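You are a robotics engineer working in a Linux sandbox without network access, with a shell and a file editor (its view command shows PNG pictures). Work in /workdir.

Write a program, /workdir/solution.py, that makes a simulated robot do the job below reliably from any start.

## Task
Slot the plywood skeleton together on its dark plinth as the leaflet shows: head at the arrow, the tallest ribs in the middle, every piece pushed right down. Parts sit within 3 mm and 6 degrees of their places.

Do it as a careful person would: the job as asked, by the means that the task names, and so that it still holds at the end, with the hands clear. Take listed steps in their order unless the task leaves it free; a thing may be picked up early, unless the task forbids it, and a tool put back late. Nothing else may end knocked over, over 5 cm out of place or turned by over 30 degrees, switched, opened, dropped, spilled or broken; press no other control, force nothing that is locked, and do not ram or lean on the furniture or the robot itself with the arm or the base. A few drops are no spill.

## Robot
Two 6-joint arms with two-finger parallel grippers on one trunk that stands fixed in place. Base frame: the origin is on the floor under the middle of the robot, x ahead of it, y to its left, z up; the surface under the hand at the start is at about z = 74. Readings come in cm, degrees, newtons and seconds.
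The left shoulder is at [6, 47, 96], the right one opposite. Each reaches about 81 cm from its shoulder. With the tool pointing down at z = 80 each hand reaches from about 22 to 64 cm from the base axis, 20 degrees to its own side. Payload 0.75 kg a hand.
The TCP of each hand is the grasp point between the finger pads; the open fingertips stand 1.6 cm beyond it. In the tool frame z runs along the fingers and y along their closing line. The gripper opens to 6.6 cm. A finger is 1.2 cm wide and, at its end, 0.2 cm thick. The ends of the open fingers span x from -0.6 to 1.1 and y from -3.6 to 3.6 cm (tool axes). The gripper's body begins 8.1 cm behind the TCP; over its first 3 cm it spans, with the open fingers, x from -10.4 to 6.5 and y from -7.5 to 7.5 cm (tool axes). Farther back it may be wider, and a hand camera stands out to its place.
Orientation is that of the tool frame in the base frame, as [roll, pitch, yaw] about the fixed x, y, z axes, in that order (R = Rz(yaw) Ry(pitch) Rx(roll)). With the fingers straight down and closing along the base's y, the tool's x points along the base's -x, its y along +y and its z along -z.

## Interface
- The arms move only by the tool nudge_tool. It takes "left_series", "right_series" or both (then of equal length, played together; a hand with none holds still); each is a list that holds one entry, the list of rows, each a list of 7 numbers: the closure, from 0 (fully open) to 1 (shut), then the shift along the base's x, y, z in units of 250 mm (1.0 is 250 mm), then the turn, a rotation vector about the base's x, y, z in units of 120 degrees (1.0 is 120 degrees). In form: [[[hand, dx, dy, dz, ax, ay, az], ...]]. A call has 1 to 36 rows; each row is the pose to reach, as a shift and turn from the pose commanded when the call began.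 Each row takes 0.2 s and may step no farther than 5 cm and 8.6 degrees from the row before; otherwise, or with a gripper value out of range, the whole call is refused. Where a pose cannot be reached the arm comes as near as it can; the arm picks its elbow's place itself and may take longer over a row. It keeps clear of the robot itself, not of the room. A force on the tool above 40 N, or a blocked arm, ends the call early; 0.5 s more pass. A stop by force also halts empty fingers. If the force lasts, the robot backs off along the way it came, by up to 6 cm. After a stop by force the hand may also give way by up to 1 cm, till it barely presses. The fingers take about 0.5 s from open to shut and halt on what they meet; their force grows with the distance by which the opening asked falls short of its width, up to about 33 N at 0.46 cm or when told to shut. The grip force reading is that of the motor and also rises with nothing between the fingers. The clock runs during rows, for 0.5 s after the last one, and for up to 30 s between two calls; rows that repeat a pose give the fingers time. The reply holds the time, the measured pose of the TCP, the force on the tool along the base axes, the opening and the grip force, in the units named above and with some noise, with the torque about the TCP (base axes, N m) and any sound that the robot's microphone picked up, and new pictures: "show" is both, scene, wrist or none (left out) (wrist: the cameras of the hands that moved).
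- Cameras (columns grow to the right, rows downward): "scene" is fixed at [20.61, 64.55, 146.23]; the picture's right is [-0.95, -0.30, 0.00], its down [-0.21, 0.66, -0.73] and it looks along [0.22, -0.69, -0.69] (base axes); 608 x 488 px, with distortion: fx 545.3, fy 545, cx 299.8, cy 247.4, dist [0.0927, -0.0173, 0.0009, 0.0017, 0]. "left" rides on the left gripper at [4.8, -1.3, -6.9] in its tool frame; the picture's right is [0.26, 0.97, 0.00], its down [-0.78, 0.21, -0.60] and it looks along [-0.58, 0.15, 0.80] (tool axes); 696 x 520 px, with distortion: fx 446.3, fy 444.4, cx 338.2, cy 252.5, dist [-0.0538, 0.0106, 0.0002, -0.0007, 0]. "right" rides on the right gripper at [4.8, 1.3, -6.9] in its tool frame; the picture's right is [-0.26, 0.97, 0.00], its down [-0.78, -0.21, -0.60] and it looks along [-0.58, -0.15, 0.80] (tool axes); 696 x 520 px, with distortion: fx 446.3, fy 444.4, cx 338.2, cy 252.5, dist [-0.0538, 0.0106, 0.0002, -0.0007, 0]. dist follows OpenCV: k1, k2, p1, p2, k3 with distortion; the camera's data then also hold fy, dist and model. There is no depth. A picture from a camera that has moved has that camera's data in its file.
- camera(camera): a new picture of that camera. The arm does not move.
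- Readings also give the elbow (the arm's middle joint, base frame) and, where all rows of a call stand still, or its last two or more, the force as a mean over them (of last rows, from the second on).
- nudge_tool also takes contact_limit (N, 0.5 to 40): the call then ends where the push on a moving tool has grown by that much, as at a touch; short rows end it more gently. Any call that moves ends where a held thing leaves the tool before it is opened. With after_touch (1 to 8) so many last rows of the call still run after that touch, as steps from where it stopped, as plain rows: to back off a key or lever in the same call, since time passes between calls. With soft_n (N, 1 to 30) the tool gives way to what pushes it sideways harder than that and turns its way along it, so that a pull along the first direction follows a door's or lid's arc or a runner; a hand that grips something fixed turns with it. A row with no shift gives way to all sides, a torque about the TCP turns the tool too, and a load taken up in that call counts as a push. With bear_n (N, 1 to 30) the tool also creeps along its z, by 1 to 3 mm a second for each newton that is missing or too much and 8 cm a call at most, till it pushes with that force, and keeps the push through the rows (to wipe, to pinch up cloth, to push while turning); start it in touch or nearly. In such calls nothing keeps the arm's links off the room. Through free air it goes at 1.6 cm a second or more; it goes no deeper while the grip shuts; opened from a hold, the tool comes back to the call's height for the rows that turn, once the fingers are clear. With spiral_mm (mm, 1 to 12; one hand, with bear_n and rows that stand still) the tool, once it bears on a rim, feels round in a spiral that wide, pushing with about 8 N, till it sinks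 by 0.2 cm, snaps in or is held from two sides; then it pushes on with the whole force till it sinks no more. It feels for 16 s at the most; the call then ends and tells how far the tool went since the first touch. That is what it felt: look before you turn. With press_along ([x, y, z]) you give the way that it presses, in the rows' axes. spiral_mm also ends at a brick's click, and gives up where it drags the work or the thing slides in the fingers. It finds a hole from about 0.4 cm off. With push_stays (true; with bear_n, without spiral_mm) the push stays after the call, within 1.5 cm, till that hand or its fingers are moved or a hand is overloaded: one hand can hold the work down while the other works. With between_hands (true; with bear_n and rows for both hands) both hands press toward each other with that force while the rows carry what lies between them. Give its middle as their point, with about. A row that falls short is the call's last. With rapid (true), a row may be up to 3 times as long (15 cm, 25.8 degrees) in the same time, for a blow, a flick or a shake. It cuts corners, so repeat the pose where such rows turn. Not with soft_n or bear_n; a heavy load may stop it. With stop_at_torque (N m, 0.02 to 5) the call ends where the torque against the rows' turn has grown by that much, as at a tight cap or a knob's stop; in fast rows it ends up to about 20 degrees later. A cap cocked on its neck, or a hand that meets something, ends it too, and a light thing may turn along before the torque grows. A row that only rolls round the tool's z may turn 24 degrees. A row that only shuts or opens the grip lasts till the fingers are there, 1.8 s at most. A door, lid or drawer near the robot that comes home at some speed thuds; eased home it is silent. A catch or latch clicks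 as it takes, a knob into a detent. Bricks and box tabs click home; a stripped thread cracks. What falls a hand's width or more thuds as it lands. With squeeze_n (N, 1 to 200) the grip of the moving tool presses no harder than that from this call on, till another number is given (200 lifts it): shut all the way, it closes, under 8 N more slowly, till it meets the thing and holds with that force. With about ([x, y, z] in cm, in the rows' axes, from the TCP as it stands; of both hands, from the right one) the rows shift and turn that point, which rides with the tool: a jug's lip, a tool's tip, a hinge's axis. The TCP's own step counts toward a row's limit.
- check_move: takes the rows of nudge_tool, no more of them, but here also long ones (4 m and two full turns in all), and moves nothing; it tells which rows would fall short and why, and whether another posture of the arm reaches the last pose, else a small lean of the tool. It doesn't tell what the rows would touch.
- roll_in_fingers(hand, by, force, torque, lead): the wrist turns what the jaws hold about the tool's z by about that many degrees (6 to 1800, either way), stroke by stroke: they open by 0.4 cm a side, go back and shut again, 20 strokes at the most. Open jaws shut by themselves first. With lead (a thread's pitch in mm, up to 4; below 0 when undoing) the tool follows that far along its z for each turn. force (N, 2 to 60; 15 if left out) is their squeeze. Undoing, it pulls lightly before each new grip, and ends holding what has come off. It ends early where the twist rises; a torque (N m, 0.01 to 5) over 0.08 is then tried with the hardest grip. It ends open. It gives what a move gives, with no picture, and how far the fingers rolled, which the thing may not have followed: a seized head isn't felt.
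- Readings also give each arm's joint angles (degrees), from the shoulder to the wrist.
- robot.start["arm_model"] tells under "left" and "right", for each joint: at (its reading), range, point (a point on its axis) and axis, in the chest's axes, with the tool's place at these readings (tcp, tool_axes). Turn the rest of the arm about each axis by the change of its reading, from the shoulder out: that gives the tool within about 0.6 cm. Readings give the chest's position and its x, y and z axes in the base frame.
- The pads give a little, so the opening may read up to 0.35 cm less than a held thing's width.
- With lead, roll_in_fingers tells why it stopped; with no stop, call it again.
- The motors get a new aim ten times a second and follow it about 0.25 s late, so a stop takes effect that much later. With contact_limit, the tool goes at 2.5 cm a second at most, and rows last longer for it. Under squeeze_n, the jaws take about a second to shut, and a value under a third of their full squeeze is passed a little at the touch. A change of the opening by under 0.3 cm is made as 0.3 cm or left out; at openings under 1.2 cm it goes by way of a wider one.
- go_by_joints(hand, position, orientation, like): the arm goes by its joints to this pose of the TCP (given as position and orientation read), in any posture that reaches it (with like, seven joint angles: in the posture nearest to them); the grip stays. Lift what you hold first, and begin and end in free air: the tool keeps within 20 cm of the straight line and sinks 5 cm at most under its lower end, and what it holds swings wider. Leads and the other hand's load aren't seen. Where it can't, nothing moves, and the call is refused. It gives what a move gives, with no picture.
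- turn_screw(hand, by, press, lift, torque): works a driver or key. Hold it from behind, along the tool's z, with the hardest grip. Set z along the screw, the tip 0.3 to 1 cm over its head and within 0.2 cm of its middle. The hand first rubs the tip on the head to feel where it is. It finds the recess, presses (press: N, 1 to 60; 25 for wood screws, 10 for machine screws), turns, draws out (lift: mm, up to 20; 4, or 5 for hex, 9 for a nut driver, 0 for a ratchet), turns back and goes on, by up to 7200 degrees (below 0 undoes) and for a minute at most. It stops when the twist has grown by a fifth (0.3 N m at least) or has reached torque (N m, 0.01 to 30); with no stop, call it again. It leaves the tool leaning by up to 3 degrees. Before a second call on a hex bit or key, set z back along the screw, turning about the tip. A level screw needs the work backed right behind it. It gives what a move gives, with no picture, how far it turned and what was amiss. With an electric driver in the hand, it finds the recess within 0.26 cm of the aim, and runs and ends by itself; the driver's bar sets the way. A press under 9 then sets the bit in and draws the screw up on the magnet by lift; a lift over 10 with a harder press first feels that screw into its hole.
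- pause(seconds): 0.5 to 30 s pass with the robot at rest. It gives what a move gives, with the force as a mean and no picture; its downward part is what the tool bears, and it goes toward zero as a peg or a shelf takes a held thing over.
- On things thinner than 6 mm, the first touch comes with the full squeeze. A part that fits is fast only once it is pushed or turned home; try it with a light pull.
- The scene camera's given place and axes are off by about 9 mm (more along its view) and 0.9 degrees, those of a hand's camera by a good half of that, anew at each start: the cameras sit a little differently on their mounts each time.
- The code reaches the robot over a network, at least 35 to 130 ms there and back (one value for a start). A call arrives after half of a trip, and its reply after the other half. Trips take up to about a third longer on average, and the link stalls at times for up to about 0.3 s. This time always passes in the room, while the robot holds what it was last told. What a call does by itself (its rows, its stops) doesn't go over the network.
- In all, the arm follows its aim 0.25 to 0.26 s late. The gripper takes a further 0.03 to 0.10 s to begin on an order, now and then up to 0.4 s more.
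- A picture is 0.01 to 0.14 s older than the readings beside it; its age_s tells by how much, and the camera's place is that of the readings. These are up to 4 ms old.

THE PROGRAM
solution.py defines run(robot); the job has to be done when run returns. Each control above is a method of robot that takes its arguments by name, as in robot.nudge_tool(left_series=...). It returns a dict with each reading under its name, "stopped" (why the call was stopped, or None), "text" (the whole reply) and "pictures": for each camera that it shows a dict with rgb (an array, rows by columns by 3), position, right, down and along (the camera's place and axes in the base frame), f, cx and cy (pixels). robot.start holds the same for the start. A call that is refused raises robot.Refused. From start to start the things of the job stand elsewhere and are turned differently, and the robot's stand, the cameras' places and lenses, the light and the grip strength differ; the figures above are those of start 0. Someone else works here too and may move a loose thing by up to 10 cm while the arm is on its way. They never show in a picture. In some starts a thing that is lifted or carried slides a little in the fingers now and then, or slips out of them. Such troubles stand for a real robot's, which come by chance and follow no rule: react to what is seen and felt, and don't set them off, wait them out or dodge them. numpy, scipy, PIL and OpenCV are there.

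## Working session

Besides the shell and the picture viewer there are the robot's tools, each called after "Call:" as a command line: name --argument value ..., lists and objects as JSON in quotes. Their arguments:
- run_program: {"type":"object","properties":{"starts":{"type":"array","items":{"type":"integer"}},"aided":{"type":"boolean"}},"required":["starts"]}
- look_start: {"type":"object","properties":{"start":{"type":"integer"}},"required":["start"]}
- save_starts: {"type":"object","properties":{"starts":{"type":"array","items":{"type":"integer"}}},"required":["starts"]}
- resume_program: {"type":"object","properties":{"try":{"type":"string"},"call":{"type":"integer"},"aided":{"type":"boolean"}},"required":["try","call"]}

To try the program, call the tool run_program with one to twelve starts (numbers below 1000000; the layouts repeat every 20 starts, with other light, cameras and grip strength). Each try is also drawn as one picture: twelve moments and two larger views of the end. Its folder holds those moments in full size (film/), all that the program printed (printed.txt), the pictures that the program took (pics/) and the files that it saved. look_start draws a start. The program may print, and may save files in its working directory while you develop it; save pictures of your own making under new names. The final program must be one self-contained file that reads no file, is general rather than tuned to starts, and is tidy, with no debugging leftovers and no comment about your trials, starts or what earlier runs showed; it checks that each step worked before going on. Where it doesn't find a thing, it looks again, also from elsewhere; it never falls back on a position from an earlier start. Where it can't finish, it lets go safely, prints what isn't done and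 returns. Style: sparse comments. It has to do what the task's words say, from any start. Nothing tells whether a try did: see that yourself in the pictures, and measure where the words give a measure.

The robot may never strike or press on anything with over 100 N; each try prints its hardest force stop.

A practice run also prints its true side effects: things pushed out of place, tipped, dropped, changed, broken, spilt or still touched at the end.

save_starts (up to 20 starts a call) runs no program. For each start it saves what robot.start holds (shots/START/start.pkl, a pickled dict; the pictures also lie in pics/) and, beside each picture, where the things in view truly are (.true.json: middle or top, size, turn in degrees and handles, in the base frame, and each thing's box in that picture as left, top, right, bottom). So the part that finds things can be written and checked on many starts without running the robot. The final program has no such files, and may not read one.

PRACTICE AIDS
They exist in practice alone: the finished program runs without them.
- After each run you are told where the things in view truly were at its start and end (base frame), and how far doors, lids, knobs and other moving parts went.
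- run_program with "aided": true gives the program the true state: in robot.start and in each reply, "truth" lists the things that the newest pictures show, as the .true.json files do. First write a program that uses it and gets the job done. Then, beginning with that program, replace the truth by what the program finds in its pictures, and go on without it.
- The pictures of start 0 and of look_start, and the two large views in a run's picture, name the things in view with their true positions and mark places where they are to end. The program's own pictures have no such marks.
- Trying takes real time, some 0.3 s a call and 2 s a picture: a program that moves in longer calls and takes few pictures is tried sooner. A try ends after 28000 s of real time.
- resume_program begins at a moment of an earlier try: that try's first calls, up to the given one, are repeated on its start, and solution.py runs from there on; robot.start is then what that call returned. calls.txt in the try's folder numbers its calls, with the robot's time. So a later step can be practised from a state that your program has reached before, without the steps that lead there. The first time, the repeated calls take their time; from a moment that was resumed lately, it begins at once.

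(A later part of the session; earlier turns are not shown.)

```bash
cd /workdir; cat src/a_geo.py src/b_shapes.py src/c_view.py src/d_world.py
```

```text
"""Slots the plywood skeleton together on its plinth.

One Kalman filter holds the arms' calibration and the pose of every thing; it is fed by
fitting the things' edges to the hand cameras' pictures. Lengths are in cm, angles in degrees.
"""
import itertools

import cv2
import numpy as np
from scipy.optimize import linear_sum_assignment
from scipy.spatial import ConvexHull, cKDTree
from scipy.spatial.transform import Rotation

RAD = np.pi / 180
norm = np.linalg.norm


class Trouble(Exception):
    """A step did not work."""


# ---------------------------------------------------------------- poses

def rot(v):
    return cv2.Rodrigues(np.array(v, float) * RAD)[0]


def rotvec(R):
    return Rotation.from_matrix(R).as_rotvec() / RAD


def pose(p=(0, 0, 0), R=None):
    T = np.eye(4)
    T[:3, 3] = p
    if R is not None:
        T[:3, :3] = R
    return T


def shift(x=0.0, y=0.0, z=0.0):
    return pose((x, y, z))


def turn(x=0.0, y=0.0, z=0.0):
    return pose(R=rot((x, y, z)))


def inv(T):
    return pose(-T[:3, :3].T @ T[:3, 3], T[:3, :3].T)


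def about(point, T):
    return pose(point) @ T @ inv(pose(point))


def raised(T, height):
    return shift(z=height) @ T


def apply(T, points):
    return np.asarray(points) @ T[:3, :3].T + T[:3, 3]


def twist(d):
    return pose(d[:3], rot(d[3:]))


def untwist(T):
    return np.r_[T[:3, 3], rotvec(T[:3, :3])]


def offset(A, B):
    """Shift and turn from A to B along the base's axes."""
    return np.r_[B[:3, 3] - A[:3, 3], rotvec(B[:3, :3] @ A[:3, :3].T)]


def moved(T, d):
    return pose(T[:3, 3] + d[:3], rot(d[3:]) @ T[:3, :3])


def adjoint(T):
    R, A = T[:3, :3], np.zeros((6, 6))
    A[:3, :3] = A[3:, 3:] = R
    A[:3, 3:] = np.cross(T[:3, 3], R.T).T * RAD
    return A


def heading(T):
    return np.arctan2(T[1, 0], T[0, 0]) / RAD


def ramp(x, zero, one):
    return np.clip((x - zero) / (one - zero), 0, 1)


# ---------------------------------------------------------------- shapes

PLY, GROOVE = 0.6, 0.73
FLAT, UPRIGHT, ACROSS = (0, 1, 2), (0, 2, 1), (1, 2, 0)


class Shape:
    """Faces to draw, edges to fit, slabs to keep clear of and points to test."""

    def __init__(self, colour):
        self.colour = colour
        self.faces, self.slabs = [], []
        self.edges, self.points = np.zeros((0, 4, 3)), np.zeros((0, 3))

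    def edge(self, a, b, n1, n2):
        self.edges = np.r_[self.edges, [[a, b, n1, n2]]]
        return self

    def prism(self, outline, low, high, axes):
        outline, M = np.array(outline, float), np.eye(3)[list(axes)]
        A, B = (np.c_[outline, np.full(len(outline), h)] @ M for h in (low, high))
        d = np.roll(outline, -1, 0) - outline
        N = np.c_[d[:, 1], -d[:, 0], 0 * d[:, 0]] @ M / norm(d, axis=1)[:, None]
        N *= np.sign(cv2.contourArea(outline.astype(np.float32), True))
        self.faces += [(A, -M[2]), (B, M[2])]
        self.slabs.append((outline, low, high, M))
        for i, j in zip(range(len(A)), np.roll(range(len(A)), -1)):
            self.faces.append((np.array([A[i], A[j], B[j], B[i]]), N[i]))
            self.edge(A[i], A[j], N[i], -M[2]).edge(B[i], B[j], N[i], M[2])
            if N[i] @ N[i - 1] < 0.9:
                self.edge(A[i], B[i], N[i], N[i - 1])
            line = np.linspace(A[i] + B[i], A[j] + B[j], int(norm(d[i]) / 0.9) + 1, endpoint=False)
            self.points = np.r_[self.points, line / 2]
        return self

    def mark(self, outline, height, axes, side=1):
        M = np.eye(3)[list(axes)]
        A = np.c_[np.array(outline, float), np.full(len(outline), height)] @ M
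        self.faces.append((A + side * 0.004 * M[2], side * M[2]))
        for a, b in zip(A, np.roll(A, -1, 0)):
            self.edge(a, b, side * M[2], side * M[2])
        return self

    def hull(self, corners, spacing):
        corners = np.array(corners, float)
        hull = ConvexHull(corners)
        rims, insides = [corners], []
        for simplex, plane in zip(hull.simplices, hull.equations):
            a, b, c = corners[simplex]
            self.faces.append((corners[simplex], plane[:3]))
            rims += [np.linspace(p, q, 25) for p, q in ((a, b), (b, c), (c, a))]
            insides += [np.linspace(p, c, 25) for p in np.linspace(a, b, 25)]
        points = np.vstack(rims + insides)
        self.points = np.r_[self.points, points[np.unique(np.round(points / spacing), axis=0, return_index=True)[1]]]
        return self

    def distance(self, points, within):
        """Least signed distance of the points, counted up to `within`."""
        least = within
        for outline, low, high, M in self.slabs:
            P = points @ M.T
            P = P[((P > np.r_[outline.min(0), low] - within) & (P < np.r_[outline.max(0), high] + within)).all(1)]
            if len(P):
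                d, r = np.roll(outline, -1, 0) - outline, P[:, None, :2] - outline
                t = np.clip((r * d).sum(2) / (d * d).sum(1), 0, 1)
                flat = norm(r - t[..., None] * d, axis=2).min(1)
                left = (d[:, 0] * r[..., 1] - d[:, 1] * r[..., 0]) * d[:, 1] > 0
                crossed = ((r[..., 1] >= 0) != (r[..., 1] >= d[:, 1])) & left
                flat[crossed.sum(1) % 2 == 1] *= -1
                deep = np.maximum(low - P[:, 2], P[:, 2] - high)
                least = min(least, np.where((flat > 0) & (deep > 0), np.hypot(flat, deep), np.maximum(flat, deep)).min())
        return least


def rectangle(x, y, width, depth):
    return [(x + a * width / 2, y + b * depth / 2) for a, b in ((-1, -1), (1, -1), (1, 1), (-1, 1))]


def box(x, y, z):
    return list(itertools.product(x, y, z))


def plate(outline):
    shape = Shape('wood').prism(outline, -PLY / 2, PLY / 2, UPRIGHT)
    shape.outline = np.array(outline, float)
    shape.height = shape.outline[:, 1].max()
    return shape


def mirrored(half):
    return plate(half + [(-x, z) for x, z in reversed(half)])


def notch(x, floor, first, second, way):
    rise = 0.22 * np.sign(first - floor)
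    return [(x - way * 0.49, first), (x - way * 0.315, first - rise), (x - way * 0.315, floor),
            (x + way * 0.315, floor), (x + way * 0.315, second - rise), (x + way * 0.49, second)]


def rib(height):
    return mirrored([(0.315, 3.6), (0.315, 2.2), (0.6, 1.8), (1.3, 2.2), (1.8, 1.6), (1.9, 0), (2.4, 0), (2.8, 1.8),
                     (2.6, 3.6), (1.6, 5), (0.75, 5.6), (0.65, height - 0.4), (0.35, height)])


def backbone():
    outline = [(-15.2, 4.6), (-15.4, 3.2), (-12.6, 2.2), (-10.6, 0)] + notch(-9, 1, 0, 0, 1) + notch(9, 1, 0, 0, 1)
    outline += [(10.4, 0), (17.6, -0.9), (17.8, -0.3)]
    outline += notch(14, 0.7, 1.55, 1.97, -1) + notch(11.6, 1.7, 2.52, 3.02, -1) + [(9.8, 3.6)]
    for x in range(7, -8, -2):
        outline += notch(x, 2.6, 3.6, 3.6, -1)
    return plate(outline + [(-10.4, 3.6), (-12, 4.6)] + notch(-13.4, 3.6, 4.6, 4.6, -1))


def skull():
    shape = plate([(-3.7, 0), (-0.55, 0), (-0.315, 0.3), (-0.315, 1.4), (0.315, 1.4), (0.315, 0.3), (0.55, 0), (1.4, 0),
                   (2.1, 1.2), (1.8, 2.8), (0.4, 3.6), (-1.5, 3.5), (-3.4, 2.8), (-4.4, 2.1), (-4.4, 1.4), (-3.8, 1),
                   (-3.5, 1.5), (-3.1, 1.1), (-2.8, 1.5), (-1.8, 1.1), (-3.8, 0.5)])
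    eye = [(-0.8 + 0.4 * np.cos(a), 2.5 + 0.4 * np.sin(a)) for a in np.arange(10) * np.pi / 5]
    return shape.mark(eye, PLY / 2, UPRIGHT).mark(eye, -PLY / 2, UPRIGHT, -1)


def plinth():
    shape = Shape('brown').prism(rectangle(0, 0, 22.4, 10.8), 0, 1.4, FLAT)
    shape.edges = shape.edges[shape.edges[:, :2, 2].min(1) > 1]  # a dark band makes the lower edges unreliable
    for x, y in itertools.product((-9, 9), (-3.4, 3.4)):
        shape.mark(rectangle(x, y, 0.64, 1.42), 1.4, FLAT)
    return shape.mark(ARROW, 1.4, FLAT)


def grooved(length, width, top, floor, grooves):
    outline = [(-width / 2, top), (-width / 2, 0), (width / 2, 0), (width / 2, top)]
    for y in grooves[::-1]:
        outline += [(y + GROOVE / 2, top), (y + GROOVE / 2, floor), (y - GROOVE / 2, floor), (y - GROOVE / 2, top)]
    shape = Shape('grey').prism(outline, -length / 2, length / 2, ACROSS)
    shape.length, shape.width, shape.top, shape.floor, shape.grooves = length, width, top, floor, grooves
    return shape


def rack(count):
    return grooved(9.6, count * 3.6 - 0.4, 1.35, 0.5, (np.arange(count) - (count - 1) / 2) * 3.6)


def holder():
    return grooved(14, 4, 2.3, 1.2, [0])


def leaflet():
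    return Shape('white').prism([(0, 0), (20, 0), (17, 29.5)], -21, 21, UPRIGHT)


def trunk():
    shape = Shape('black').prism(rectangle(0, 0, 36, 120), 60, 85.3, FLAT)
    return shape.prism(rectangle(6, 47, 17, 19), 85, 100, FLAT).prism(rectangle(6, -47, 17, 19), 85, 100, FLAT)


def finger(side):
    """In the hand's frame: its origin lies between the fingertips and its z runs along the fingers."""
    def section(back, x0, x1, y0, y1):
        return box((x0, x1), (side * y0, side * y1), [-back])

    middle = section(5, -2.4, 1.55, 0.5, 2.35)
    shape = Shape('black').hull(section(0, -0.47, 0.5, 0, 0.2) + middle, 0.6)
    shape.hull(middle + section(6.5, -3.3, 2.3, 0.6, 2.9) + section(9.6, -3.4, 2, 0.7, 2.9), 1.2)
    shape.rim = np.array([[(0.512, 0.203, -0.02), (1.113, 1.487, -3.02)], [(0.462, 0, 0.005), (-0.469, -0.013, -0.015)],
                          [(-0.469, -0.013, -0.015), (-1.922, 0.387, -4.02)]]) * (1, side, 1)
    return shape


def palm(side):
    shape = Shape('black').hull(box((-3.9, 2.1), (-7.5, 7.5), (-13, -9.4)), 1.5)
    shape.hull(box((-3.2, 2), (-2.2, 2.2), (-23, -13)), 2).hull(box((-10.8, -3), (-2.6, 2.6), (-16, -11)), 2)
    lens = box(np.linspace(4, 6.2, 4), np.linspace(-0.2, -2.5, 4) * side, np.linspace(-10.4, -8, 3))
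    shape.points = np.r_[shape.points, lens]
    return shape


TRUNK = trunk()
ARROW = [(-7.4, -4), (-5.15, -4.92), (-5.15, -3.08)]
RIBS = {'tallest rib': 12.4, 'tall rib': 10.6, 'short rib': 8.8, 'shortest rib': 7.0}
SHAPES = {name: rib(height) for name, height in RIBS.items()}
SHAPES.update({
    'pair of legs': mirrored([(1.2, 3.8), (2.4, 2.8), (2.7, 0.9), (2.7, 0.2), (2.85, 0), (3.95, 0), (4.1, 0.2),
                              (4.1, 0.9), (4.7, 0.9), (4.5, 1.5), (4, 1.9), (3.9, 3.7), (3, 5.3), (1.6, 6.1),
                              (1.4, 7.1), (0.5, 7.1), (0.315, 6.8), (0.315, 5.5)]),
    'tail bone': mirrored([(0.315, 1.5), (0.315, 0.4), (0.6, 0), (1.3, 0), (2.1, 1.3), (0.65, 2.9), (0.4, 4.1)]),
    'neck crosspiece': mirrored([(0.315, 1.4), (0.315, 0.3), (0.55, 0), (2, 0), (2.5, 0.8), (2.5, 2.8), (1.87, 2.8),
                                 (1.715, 2.6), (1.715, 1.8), (1.085, 1.8), (1.085, 2.6), (0.93, 2.8)]),
    'skull half': skull(),
    'backbone': backbone()})
SYMMETRIC = set(SHAPES) - {'backbone', 'skull half'}


# ---------------------------------------------------------------- pictures

class View:
    """A picture without distortion, with its colour classes and edges."""

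    def __init__(self, picture):
        self.focal, self.centre = np.array([picture['f'], picture['fy']]), np.array([picture['cx'], picture['cy']])
        self.size = np.array(picture['rgb'].shape[1::-1])
        K = np.r_[np.c_[np.diag(self.focal), self.centre], [[0, 0, 1]]]
        self.rays = np.linalg.inv(K)
        maps = cv2.initUndistortRectifyMap(K, np.array(picture['dist'], float), None, K, tuple(self.size), cv2.CV_32FC1)
        self.rgb = cv2.remap(picture['rgb'], *maps, cv2.INTER_CUBIC, borderMode=cv2.BORDER_REPLICATE)
        self.image = cv2.GaussianBlur(self.rgb.astype(np.float32), (0, 0), 0.7)
        soft = cv2.GaussianBlur(self.image, (0, 0), 0.8)
        r, g, b = cv2.split(np.log(soft + 2))
        red, yellow, value = r - g, g - b, soft.max(2)
        self.colours = {
            'wood': ramp(yellow, 0.26, 0.36) * ramp(red, -0.04, 0.06) * ramp(red, 0.48, 0.38) * ramp(value, 14, 26),
            'brown': ramp(red, 0.1, 0.17) * ramp(yellow - red, 0.18, 0.08) * ramp(value, 14, 26),
            'grey': ramp(abs(red), 0.17, 0.1) * ramp(abs(yellow), 0.24, 0.16) * ramp(value, 140, 110),
            'black': ramp(value, 60, 40),
            'white': ramp(abs(red), 0.2, 0.14) * ramp(value, 120, 150)}
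        self.colours = {name: shade.astype(np.float16) for name, shade in self.colours.items()}
        self.levels = {}

    def pixels(self, C):
        return C[..., :2] / np.maximum(C[..., 2:], 0.3) * self.focal + self.centre

    def at(self, array, u):
        x, y = np.moveaxis(np.clip(np.round(u), 0, self.size - 1).astype(int), -1, 0)
        return array[y, x].astype(np.float32) if array.dtype == np.float16 else array[y, x]

    def inside(self, u, margin=5):
        return ((u > margin) & (u < self.size - 1 - margin)).all(-1)

    def render(self, items):
        """Draws (shape, pose in the camera) pairs into maps of nearness, face and item."""
        self.near = np.zeros(self.size[::-1], np.float32)
        self.face = np.zeros(self.size[::-1], np.int16)
        owners = [-1]
        for item, (shape, M) in enumerate(items):
            eye = inv(M)[:3, 3]
            for corners, normal in shape.faces:
                distance = normal @ (corners[0] - eye)
                if distance < -1e-3 and self.fill(apply(M, corners), M[:3, :3] @ normal / distance, len(owners)):
                    owners.append(item)
        self.item = np.array(owners, np.int8)[self.face]

    def fill(self, C, plane, number):
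        if C[:, 2].min() < 1:
            kept = []
            for a, b in zip(C, np.roll(C, -1, 0)):
                kept += [a] if a[2] >= 1 else []
                kept += [a + (b - a) * (1 - a[2]) / (b[2] - a[2])] if (a[2] >= 1) != (b[2] >= 1) else []
            if not kept:
                return False
            C = np.array(kept)
        u = self.pixels(C)
        (x0, y0), (x1, y1) = np.maximum(u.min(0), 0).astype(int), np.minimum(u.max(0) + 2, self.size).astype(int)
        if x1 <= x0 or y1 <= y0:
            return False
        mask = np.zeros((y1 - y0, x1 - x0), np.uint8)
        cv2.fillPoly(mask, [np.round((u - (x0, y0)) * 16).astype(np.int32)], 1, shift=4)
        a = (plane @ self.rays).astype(np.float32)
        near = a[0] * np.arange(x0, x1, dtype=np.float32) + (a[1] * np.arange(y0, y1, dtype=np.float32)[:, None] + a[2])
        near = np.minimum(near, np.float32(1 / C[:, 2].min()))
        mask = (mask > 0) & (near > self.near[y0:y1, x0:x1])
        np.copyto(self.near[y0:y1, x0:x1], near, where=mask)
        np.copyto(self.face[y0:y1, x0:x1], number, where=mask)
        return True

    def samples(self, shape, M, item, step=4, real=True):
        """Points on the drawn item's visible edges, with the edges' normals in the picture, pointing off it."""
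        E, eye = shape.edges, inv(M)[:3, 3]
        facing = (((eye - E[:, 0])[:, None] * E[:, 2:]).sum(2) > 0).any(1)
        ends = apply(M, E[:, :2])
        length = norm(np.diff(self.pixels(ends), axis=1)[:, 0], axis=1)
        count = np.where(facing, np.clip(length / step, 1, 90), 0).astype(int)
        e = np.repeat(np.arange(len(E)), count)
        t = (np.arange(count.sum()) - np.repeat(np.cumsum(count) - count, count) + 0.5) / count[e]
        along = E[e, 1] - E[e, 0]
        P = E[e, 0] + t[:, None] * along
        C = apply(M, P)
        u = self.pixels(C)
        tangent = self.pixels(C + 1e-3 * along @ M[:3, :3].T) - u
        N = tangent[:, ::-1] * (-1, 1) / (norm(tangent, axis=1)[:, None] + 1e-12)
        N[self.at(self.item, u - 2 * N) != item] *= -1
        far, inner, outer, beyond = (self.at(self.face, u + k * N) for k in (-3.2, -1.6, 1.6, 3.2))
        seen = np.min([self.at(self.near, u + k * N) for k in (-1, 0, 1)], 0) * (C[:, 2] - 0.25) < 1
        seen &= self.at(self.near, u + 3.2 * N) * (C[:, 2] - 1.5) < 1
        seen &= (C[:, 2] > 2) & self.inside(u) & (length[e] * np.minimum(t, 1 - t) > 1.8)
        seen &= (inner != outer) & (far == inner) & (outer == beyond) & (self.at(self.item, u - 2 * N) == item)
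        if shape.colour != 'wood' and real:
            seen &= np.max([self.at(self.colours['wood'], u + k * N) for k in (-2, 2)], 0) < 0.6
        bare = self.at(self.item, u + 2 * N) != item
        return P[seen], N[seen], bare[seen]

    def motion(self, P, M):
        """Pixels of the points, and how they move with a twist of the thing."""
        C = apply(M, P)
        G = np.zeros((len(P), 2, 3))
        G[:, 0, 0], G[:, 1, 1], G[:, :, 2] = 1, 1, -C[:, :2] / C[:, 2:]
        G = G * self.focal[:, None] / C[:, 2, None, None] @ M[:3, :3]
        return self.pixels(C), np.concatenate([G, np.cross(P[:, None], G) * RAD], 2)

    def edges(self, u, N, reach):
        """Offset along N of the nearest clear edge, and its weight."""
        k = np.arange(-reach - 2, reach + 3)
        profile = 0
        for aside in (-1, 0, 1):
            X = ((u + aside * N[:, ::-1] * (1, -1))[:, None] + k[:, None] * N[:, None]).astype(np.float32)
            profile = profile + cv2.remap(self.image, X[..., 0], X[..., 1], cv2.INTER_LINEAR,
                                          borderMode=cv2.BORDER_REPLICATE) / 3
        slope = norm(profile[:, 2:] - profile[:, :-2], axis=2) / 2
        middle, k = slope[:, 1:-1], k[2:-2]
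        peaks = np.where((middle >= slope[:, :-2]) & (middle >= slope[:, 2:]), np.minimum(middle, 8), 0)
        best = (peaks * np.exp(-(k / reach) ** 2)).argmax(1)
        a, b, c = (slope[np.arange(len(u)), best + i] for i in range(3))
        found = k[best] + np.clip(0.5 * (a - c) / np.minimum(a - 2 * b + c, -1e-6), -0.6, 0.6)
        return found, ramp(b, 1.5, 5) * (peaks.max(1) > 0)

    def level(self, scale):
        """Edge strength in eight directions, in cells of `scale` pixels."""
        if scale not in self.levels:
            if scale == 1:
                root = 8 * np.sqrt(cv2.GaussianBlur(self.image, (0, 0), 0.8) + 8)
                gx, gy = cv2.Sobel(root, -1, 1, 0) / 8, cv2.Sobel(root, -1, 0, 1) / 8
                xx, xy, yy = ((a * b).sum(2) for a, b in ((gx, gx), (gx, gy), (gy, gy)))
                maps = []
                for a in np.arange(8) * np.pi / 8:
                    c, s = np.float32(np.cos(a)), np.float32(np.sin(a))
                    across = np.maximum(c * c * xx + 2 * c * s * xy + s * s * yy, 0)
                    strength = np.maximum(np.sqrt(across) - 1.5 * np.sqrt(np.maximum(xx + yy - across, 0)) - 0.3, 0)
                    maps.append(strength / (strength + 1.5))
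            else:
                maps = [cv2.dilate(np.float32(m), np.ones((3, 3)))[::2, ::2] for m in self.level(scale // 2)]
                maps = [cv2.blur(m, (3, 3)) for m in maps]
            self.levels[scale] = np.array(maps, np.float16)
        return self.levels[scale]

    def search(self, colour, P, N, bare, M, spread):
        """The twist within the spread (a covariance) that lays the edge points best on edges of that colour."""
        random = np.random.default_rng(0)
        pick = random.permutation(len(P))[:220]
        N, bare = N[pick], bare[pick]
        u, G = self.motion(P[pick], M)
        root = np.linalg.cholesky(spread)
        G = (G @ root).astype(np.float32)
        way = np.round(np.arctan2(N[:, 1], N[:, 0]) / np.pi * 8).astype(int) % 8
        elite, width = np.zeros((1, 6)), 1.3
        blur = np.sqrt((G ** 2).sum((1, 2)).mean())
        while blur * width > 0.7:
            scale = int(2 ** np.clip(np.round(np.log2(blur * width / 5)), 0, 3))
            z = np.r_[elite, elite[np.arange(700) % len(elite)] + width * random.standard_normal((700, 6))]
            v = u + (z @ G.reshape(-1, 6).T).reshape(len(z), -1, 2)
            x, y = np.moveaxis(np.clip(np.round(v), 0, self.size - 1).astype(int) // scale, -1, 0)
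            within, without = (self.at(self.colours[colour], v + k * N) for k in (-1.5 - scale, 1.5 + scale))
            score = self.level(scale)[way, y, x] * (0.25 + 0.75 * within) + 0.3 * bare * (within - without)
            score = (score * self.inside(v, 0)).mean(1) - 0.003 * (z ** 2).sum(1)
            elite, width = z[np.argsort(-score)[:14]], width * 0.55
        return root @ elite[0]

    def plan(self, array, camera, x, y, z):
        """The array's values at the base frame's points, and where they show past the robot."""
        C = apply(inv(camera), np.stack(np.broadcast_arrays(x, y, z), -1))
        u = self.pixels(C)
        return self.at(array, u), self.inside(u) & (C[..., 2] > 3) & self.at(self.free, u)


# ---------------------------------------------------------------- what is known

class Body:
    """A thing whose pose is known, relative to its parent, up to a twist in the filter's state."""

    def __init__(self, world, name, shape=None):
        self.world, self.name, self.shape = world, name, shape
        self.slot = world.allot(np.zeros(6))
        self.parent, self.base = None, np.eye(4)

    def local(self):
        return self.base @ twist(self.world.x[self.slot])

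    def pose(self):
        return self.parent.pose() @ self.local() if self.parent else self.local()

    def jacobian(self):
        J = self.parent.jacobian() if self.parent else np.zeros((6, len(self.world.x)))
        J[:, self.slot] += adjoint(self.pose())
        return J

    def attach(self, parent, local, sigma, frame=np.eye(4)):
        world = self.world
        self.parent, self.base = parent, local
        world.x[self.slot] = world.P[self.slot] = world.P[:, self.slot] = 0
        self.loosen(sigma, frame)
        return self

    def loosen(self, sigma, frame=np.eye(4)):
        A = adjoint(frame) * sigma
        self.world.P[self.slot, self.slot] += A @ A.T

    def offset(self, forebear):
        return np.eye(4) if self is forebear else self.parent.offset(forebear) @ self.local()

    def root(self):
        return self.parent.root() if isinstance(self.parent, Body) and self.parent.shape else self

    def family(self):
        return [self] + [kin for body in self.world.bodies if body.parent is self for kin in body.family()]


def without_swell(G, weight, bare):
    """The weighted rows, less what a blur that swells or shrinks the outline could explain."""
    rim = weight * bare
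    return G * weight[:, None] - np.outer(rim, rim @ G) / (rim.sum() + 1 / 0.2 ** 2)


class World:
    def __init__(self, robot):
        self.robot, self.reply = robot, robot.start
        self.x, self.P = np.zeros(0), np.zeros((0, 0))
        self.table = Body(self, 'table').attach(None, shift(z=74), (0, 0, 0.5, 0.05, 0.05, 0))
        self.arms = [Arm(self, 'left'), Arm(self, 'right')]
        self.bodies = []

    def allot(self, sigma):
        n = len(self.x)
        self.x, self.P = np.r_[self.x, 0 * sigma], np.pad(self.P, (0, len(sigma)))
        self.P[n:, n:] = np.diag(np.square(sigma))
        return slice(n, len(self.x))

    def add(self, name, shape):
        self.bodies.append(Body(self, name, shape))
        return self.bodies[-1]

    def known(self):
        return [body for body in self.bodies if body.parent and body.root().parent]

    def other(self, arm):
        return self.arms[arm is self.arms[0]]

    def snapshot(self):
        return self.x.copy(), self.P.copy(), [(body.parent, body.base) for body in self.bodies]

    def restore(self, snapshot):
        self.x, self.P = snapshot[0].copy(), snapshot[1].copy()
        for body, link in zip(self.bodies, snapshot[2]):
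            body.parent, body.base = link

    def read(self, reply):
        self.reply = reply
        for arm in self.arms:
            arm.read(reply)

    def look(self, arm, picture=None):
        view = View(picture or self.robot.camera(camera=arm.side)['pictures'][arm.side])
        view.arm, view.reply, arm.view = arm, self.reply, view
        arm.mount_found = arm.mount_found or self.find_mount(view)
        self.draw(view, [])
        view.free = cv2.erode(np.uint8(view.item < 0), np.ones((13, 13))) > 0
        return view

    def draw(self, view, bodies):
        to_camera = inv(view.arm.camera.pose())
        items = [(body.shape, body.pose()) for body in bodies]
        items += view.arm.pieces() + self.other(view.arm).pieces()
        view.render([(shape, to_camera @ T) for shape, T in items])

    def relative(self, body, other):
        """How the state moves the body against the other one, along the body's axes."""
        return adjoint(inv(body.pose())) @ (body.jacobian() - other.jacobian())

    def observe(self, view, bodies, least=0.5):
        """Fits the bodies one after another; gives for each the share of its edges that were found."""
        scene, drawn, shares = self.known(), None, {}

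        def samples(body):
            nonlocal drawn
            to_camera = inv(view.arm.camera.pose())
            marks = np.array([apply(to_camera @ b.pose(), b.shape.points[::9]).mean(0) for b in scene])
            marks = np.r_[view.pixels(marks) * (marks[:, 2:] > 3), view.pixels(apply(to_camera @ body.pose(), body.shape.points))]
            if drawn is None or abs(marks[:len(scene)] - drawn[0]).max() > 1.2 or \
                    (drawn[2] is body and abs(marks[len(scene):] - drawn[1])[view.inside(drawn[1])].max(initial=0) > 1.2):
                self.draw(view, scene)
                drawn = marks[:len(scene)], marks[len(scene):], body
            elif drawn[2] is not body:
                drawn = drawn[0], marks[len(scene):], body
            return view.samples(body.shape, to_camera @ body.pose(), scene.index(body))

        for body in bodies:
            shares[body] = self.track(view, body, body.shape.colour, samples, least)
        return shares

    def evidence(self, view, body, shape, local=np.eye(4)):
        """How many more of the shape's edge points show than are missing, if it stood there in the body's place."""
        to_camera = inv(view.arm.camera.pose())
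        items = [(shape, body.pose() @ local)] + [(b.shape, b.pose()) for b in self.known() if b is not body]
        items = [(shape, to_camera @ T) for shape, T in items + view.arm.pieces() + self.other(view.arm).pieces()]
        view.render(items)
        P, N, _ = view.samples(*items[0], 0)
        if not len(P):
            return 0
        found, weight = view.edges(view.pixels(apply(items[0][1], P)), N, 2)
        return np.where((abs(found) < 1.2) & (weight > 0.3), 1, -1).sum()

    def track(self, view, body, colour, samples, least):
        """One update of the filter. Gives None if too little shows, and 0 if it does not fit."""
        camera, start = view.arm.camera, self.x.copy()
        P, N, bare = samples(body)
        if len(P) < 14:
            return None
        H = self.relative(body, camera)
        spread = H @ self.P @ H.T + 1e-8 * np.eye(6)
        guess = view.search(colour, P, N, bare, inv(camera.pose()) @ body.pose(), spread)
        self.x = start + self.P @ H.T @ np.linalg.solve(spread, guess)
        wide = norm(view.motion(P, inv(camera.pose()) @ body.pose())[1] @ guess, axis=1).max() > 8
        for reach in (8, 5, 3, 2) if wide else (4, 2):
            P, N, bare = samples(body)
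            if len(P) < 14:
                self.x = start
                return None
            u, G = view.motion(P, inv(camera.pose()) @ body.pose())
            G = (G * N[..., None]).sum(1)
            found, weight = view.edges(u, N, reach)
            if colour in ('wood', 'black'):
                weight = weight * view.at(view.colours[colour], u + (found[:, None] - 2.5) * N)
            H = self.relative(body, camera)
            spread, done, step = H @ self.P @ H.T, H @ (self.x - start), np.zeros(6)
            for width in np.geomspace(reach * 0.7, max(0.6, reach / 5), 5):
                w = weight / (1 + ((found - G @ step) / width) ** 2) ** 2 / 0.3 ** 2 / max(1, len(P) / 40)
                weighted = without_swell(G, w, bare).T
                information = weighted @ G
                gain = np.linalg.inv(np.eye(6) + information @ spread)
                pull = gain @ (weighted @ found + information @ done)
                step = spread @ pull - done
            self.x = start + self.P @ H.T @ pull
        share = np.mean((abs(found - G @ step) < 0.9) & (weight > 0.3))
        surprise = pull @ spread @ pull
        if share < min(least + 0.008 * surprise, 0.9) or surprise > 40:
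            self.x = start
            return 0.0
        self.P -= self.P @ H.T @ gain @ information @ H @ self.P
        self.P = (self.P + self.P.T) / 2
        return share

    def find_mount(self, view):
        """Finds the camera's place on its hand from the outline of the fingers."""
        arm = view.arm

        def samples(_):
            M, P, N = inv(arm.camera.local()), [], []
            for side, shape in zip((1, -1), arm.fingers):
                apart = np.array([0, side * arm.gap / 2, 0])
                middle = view.pixels(apply(M, apart + (-0.1, 0.3 * side, -1.2)))
                for (a, b), count in zip(shape.rim + apart, (30, 8, 30)):
                    ua, ub = view.pixels(apply(M, [a, b]))
                    normal = (ub - ua)[::-1] * (1, -1) / norm(ub - ua)
                    P += list(np.linspace(a, b, count + 4)[2:-2])
                    N += [normal * np.sign(normal @ (ua - middle))] * count
            P, N = np.array(P), np.array(N)
            shown = view.inside(view.pixels(apply(M, P)), 8)
            return P[shown], N[shown], np.ones(shown.sum(), bool)

        return self.track(view, arm, 'black', samples, 0.45)
```

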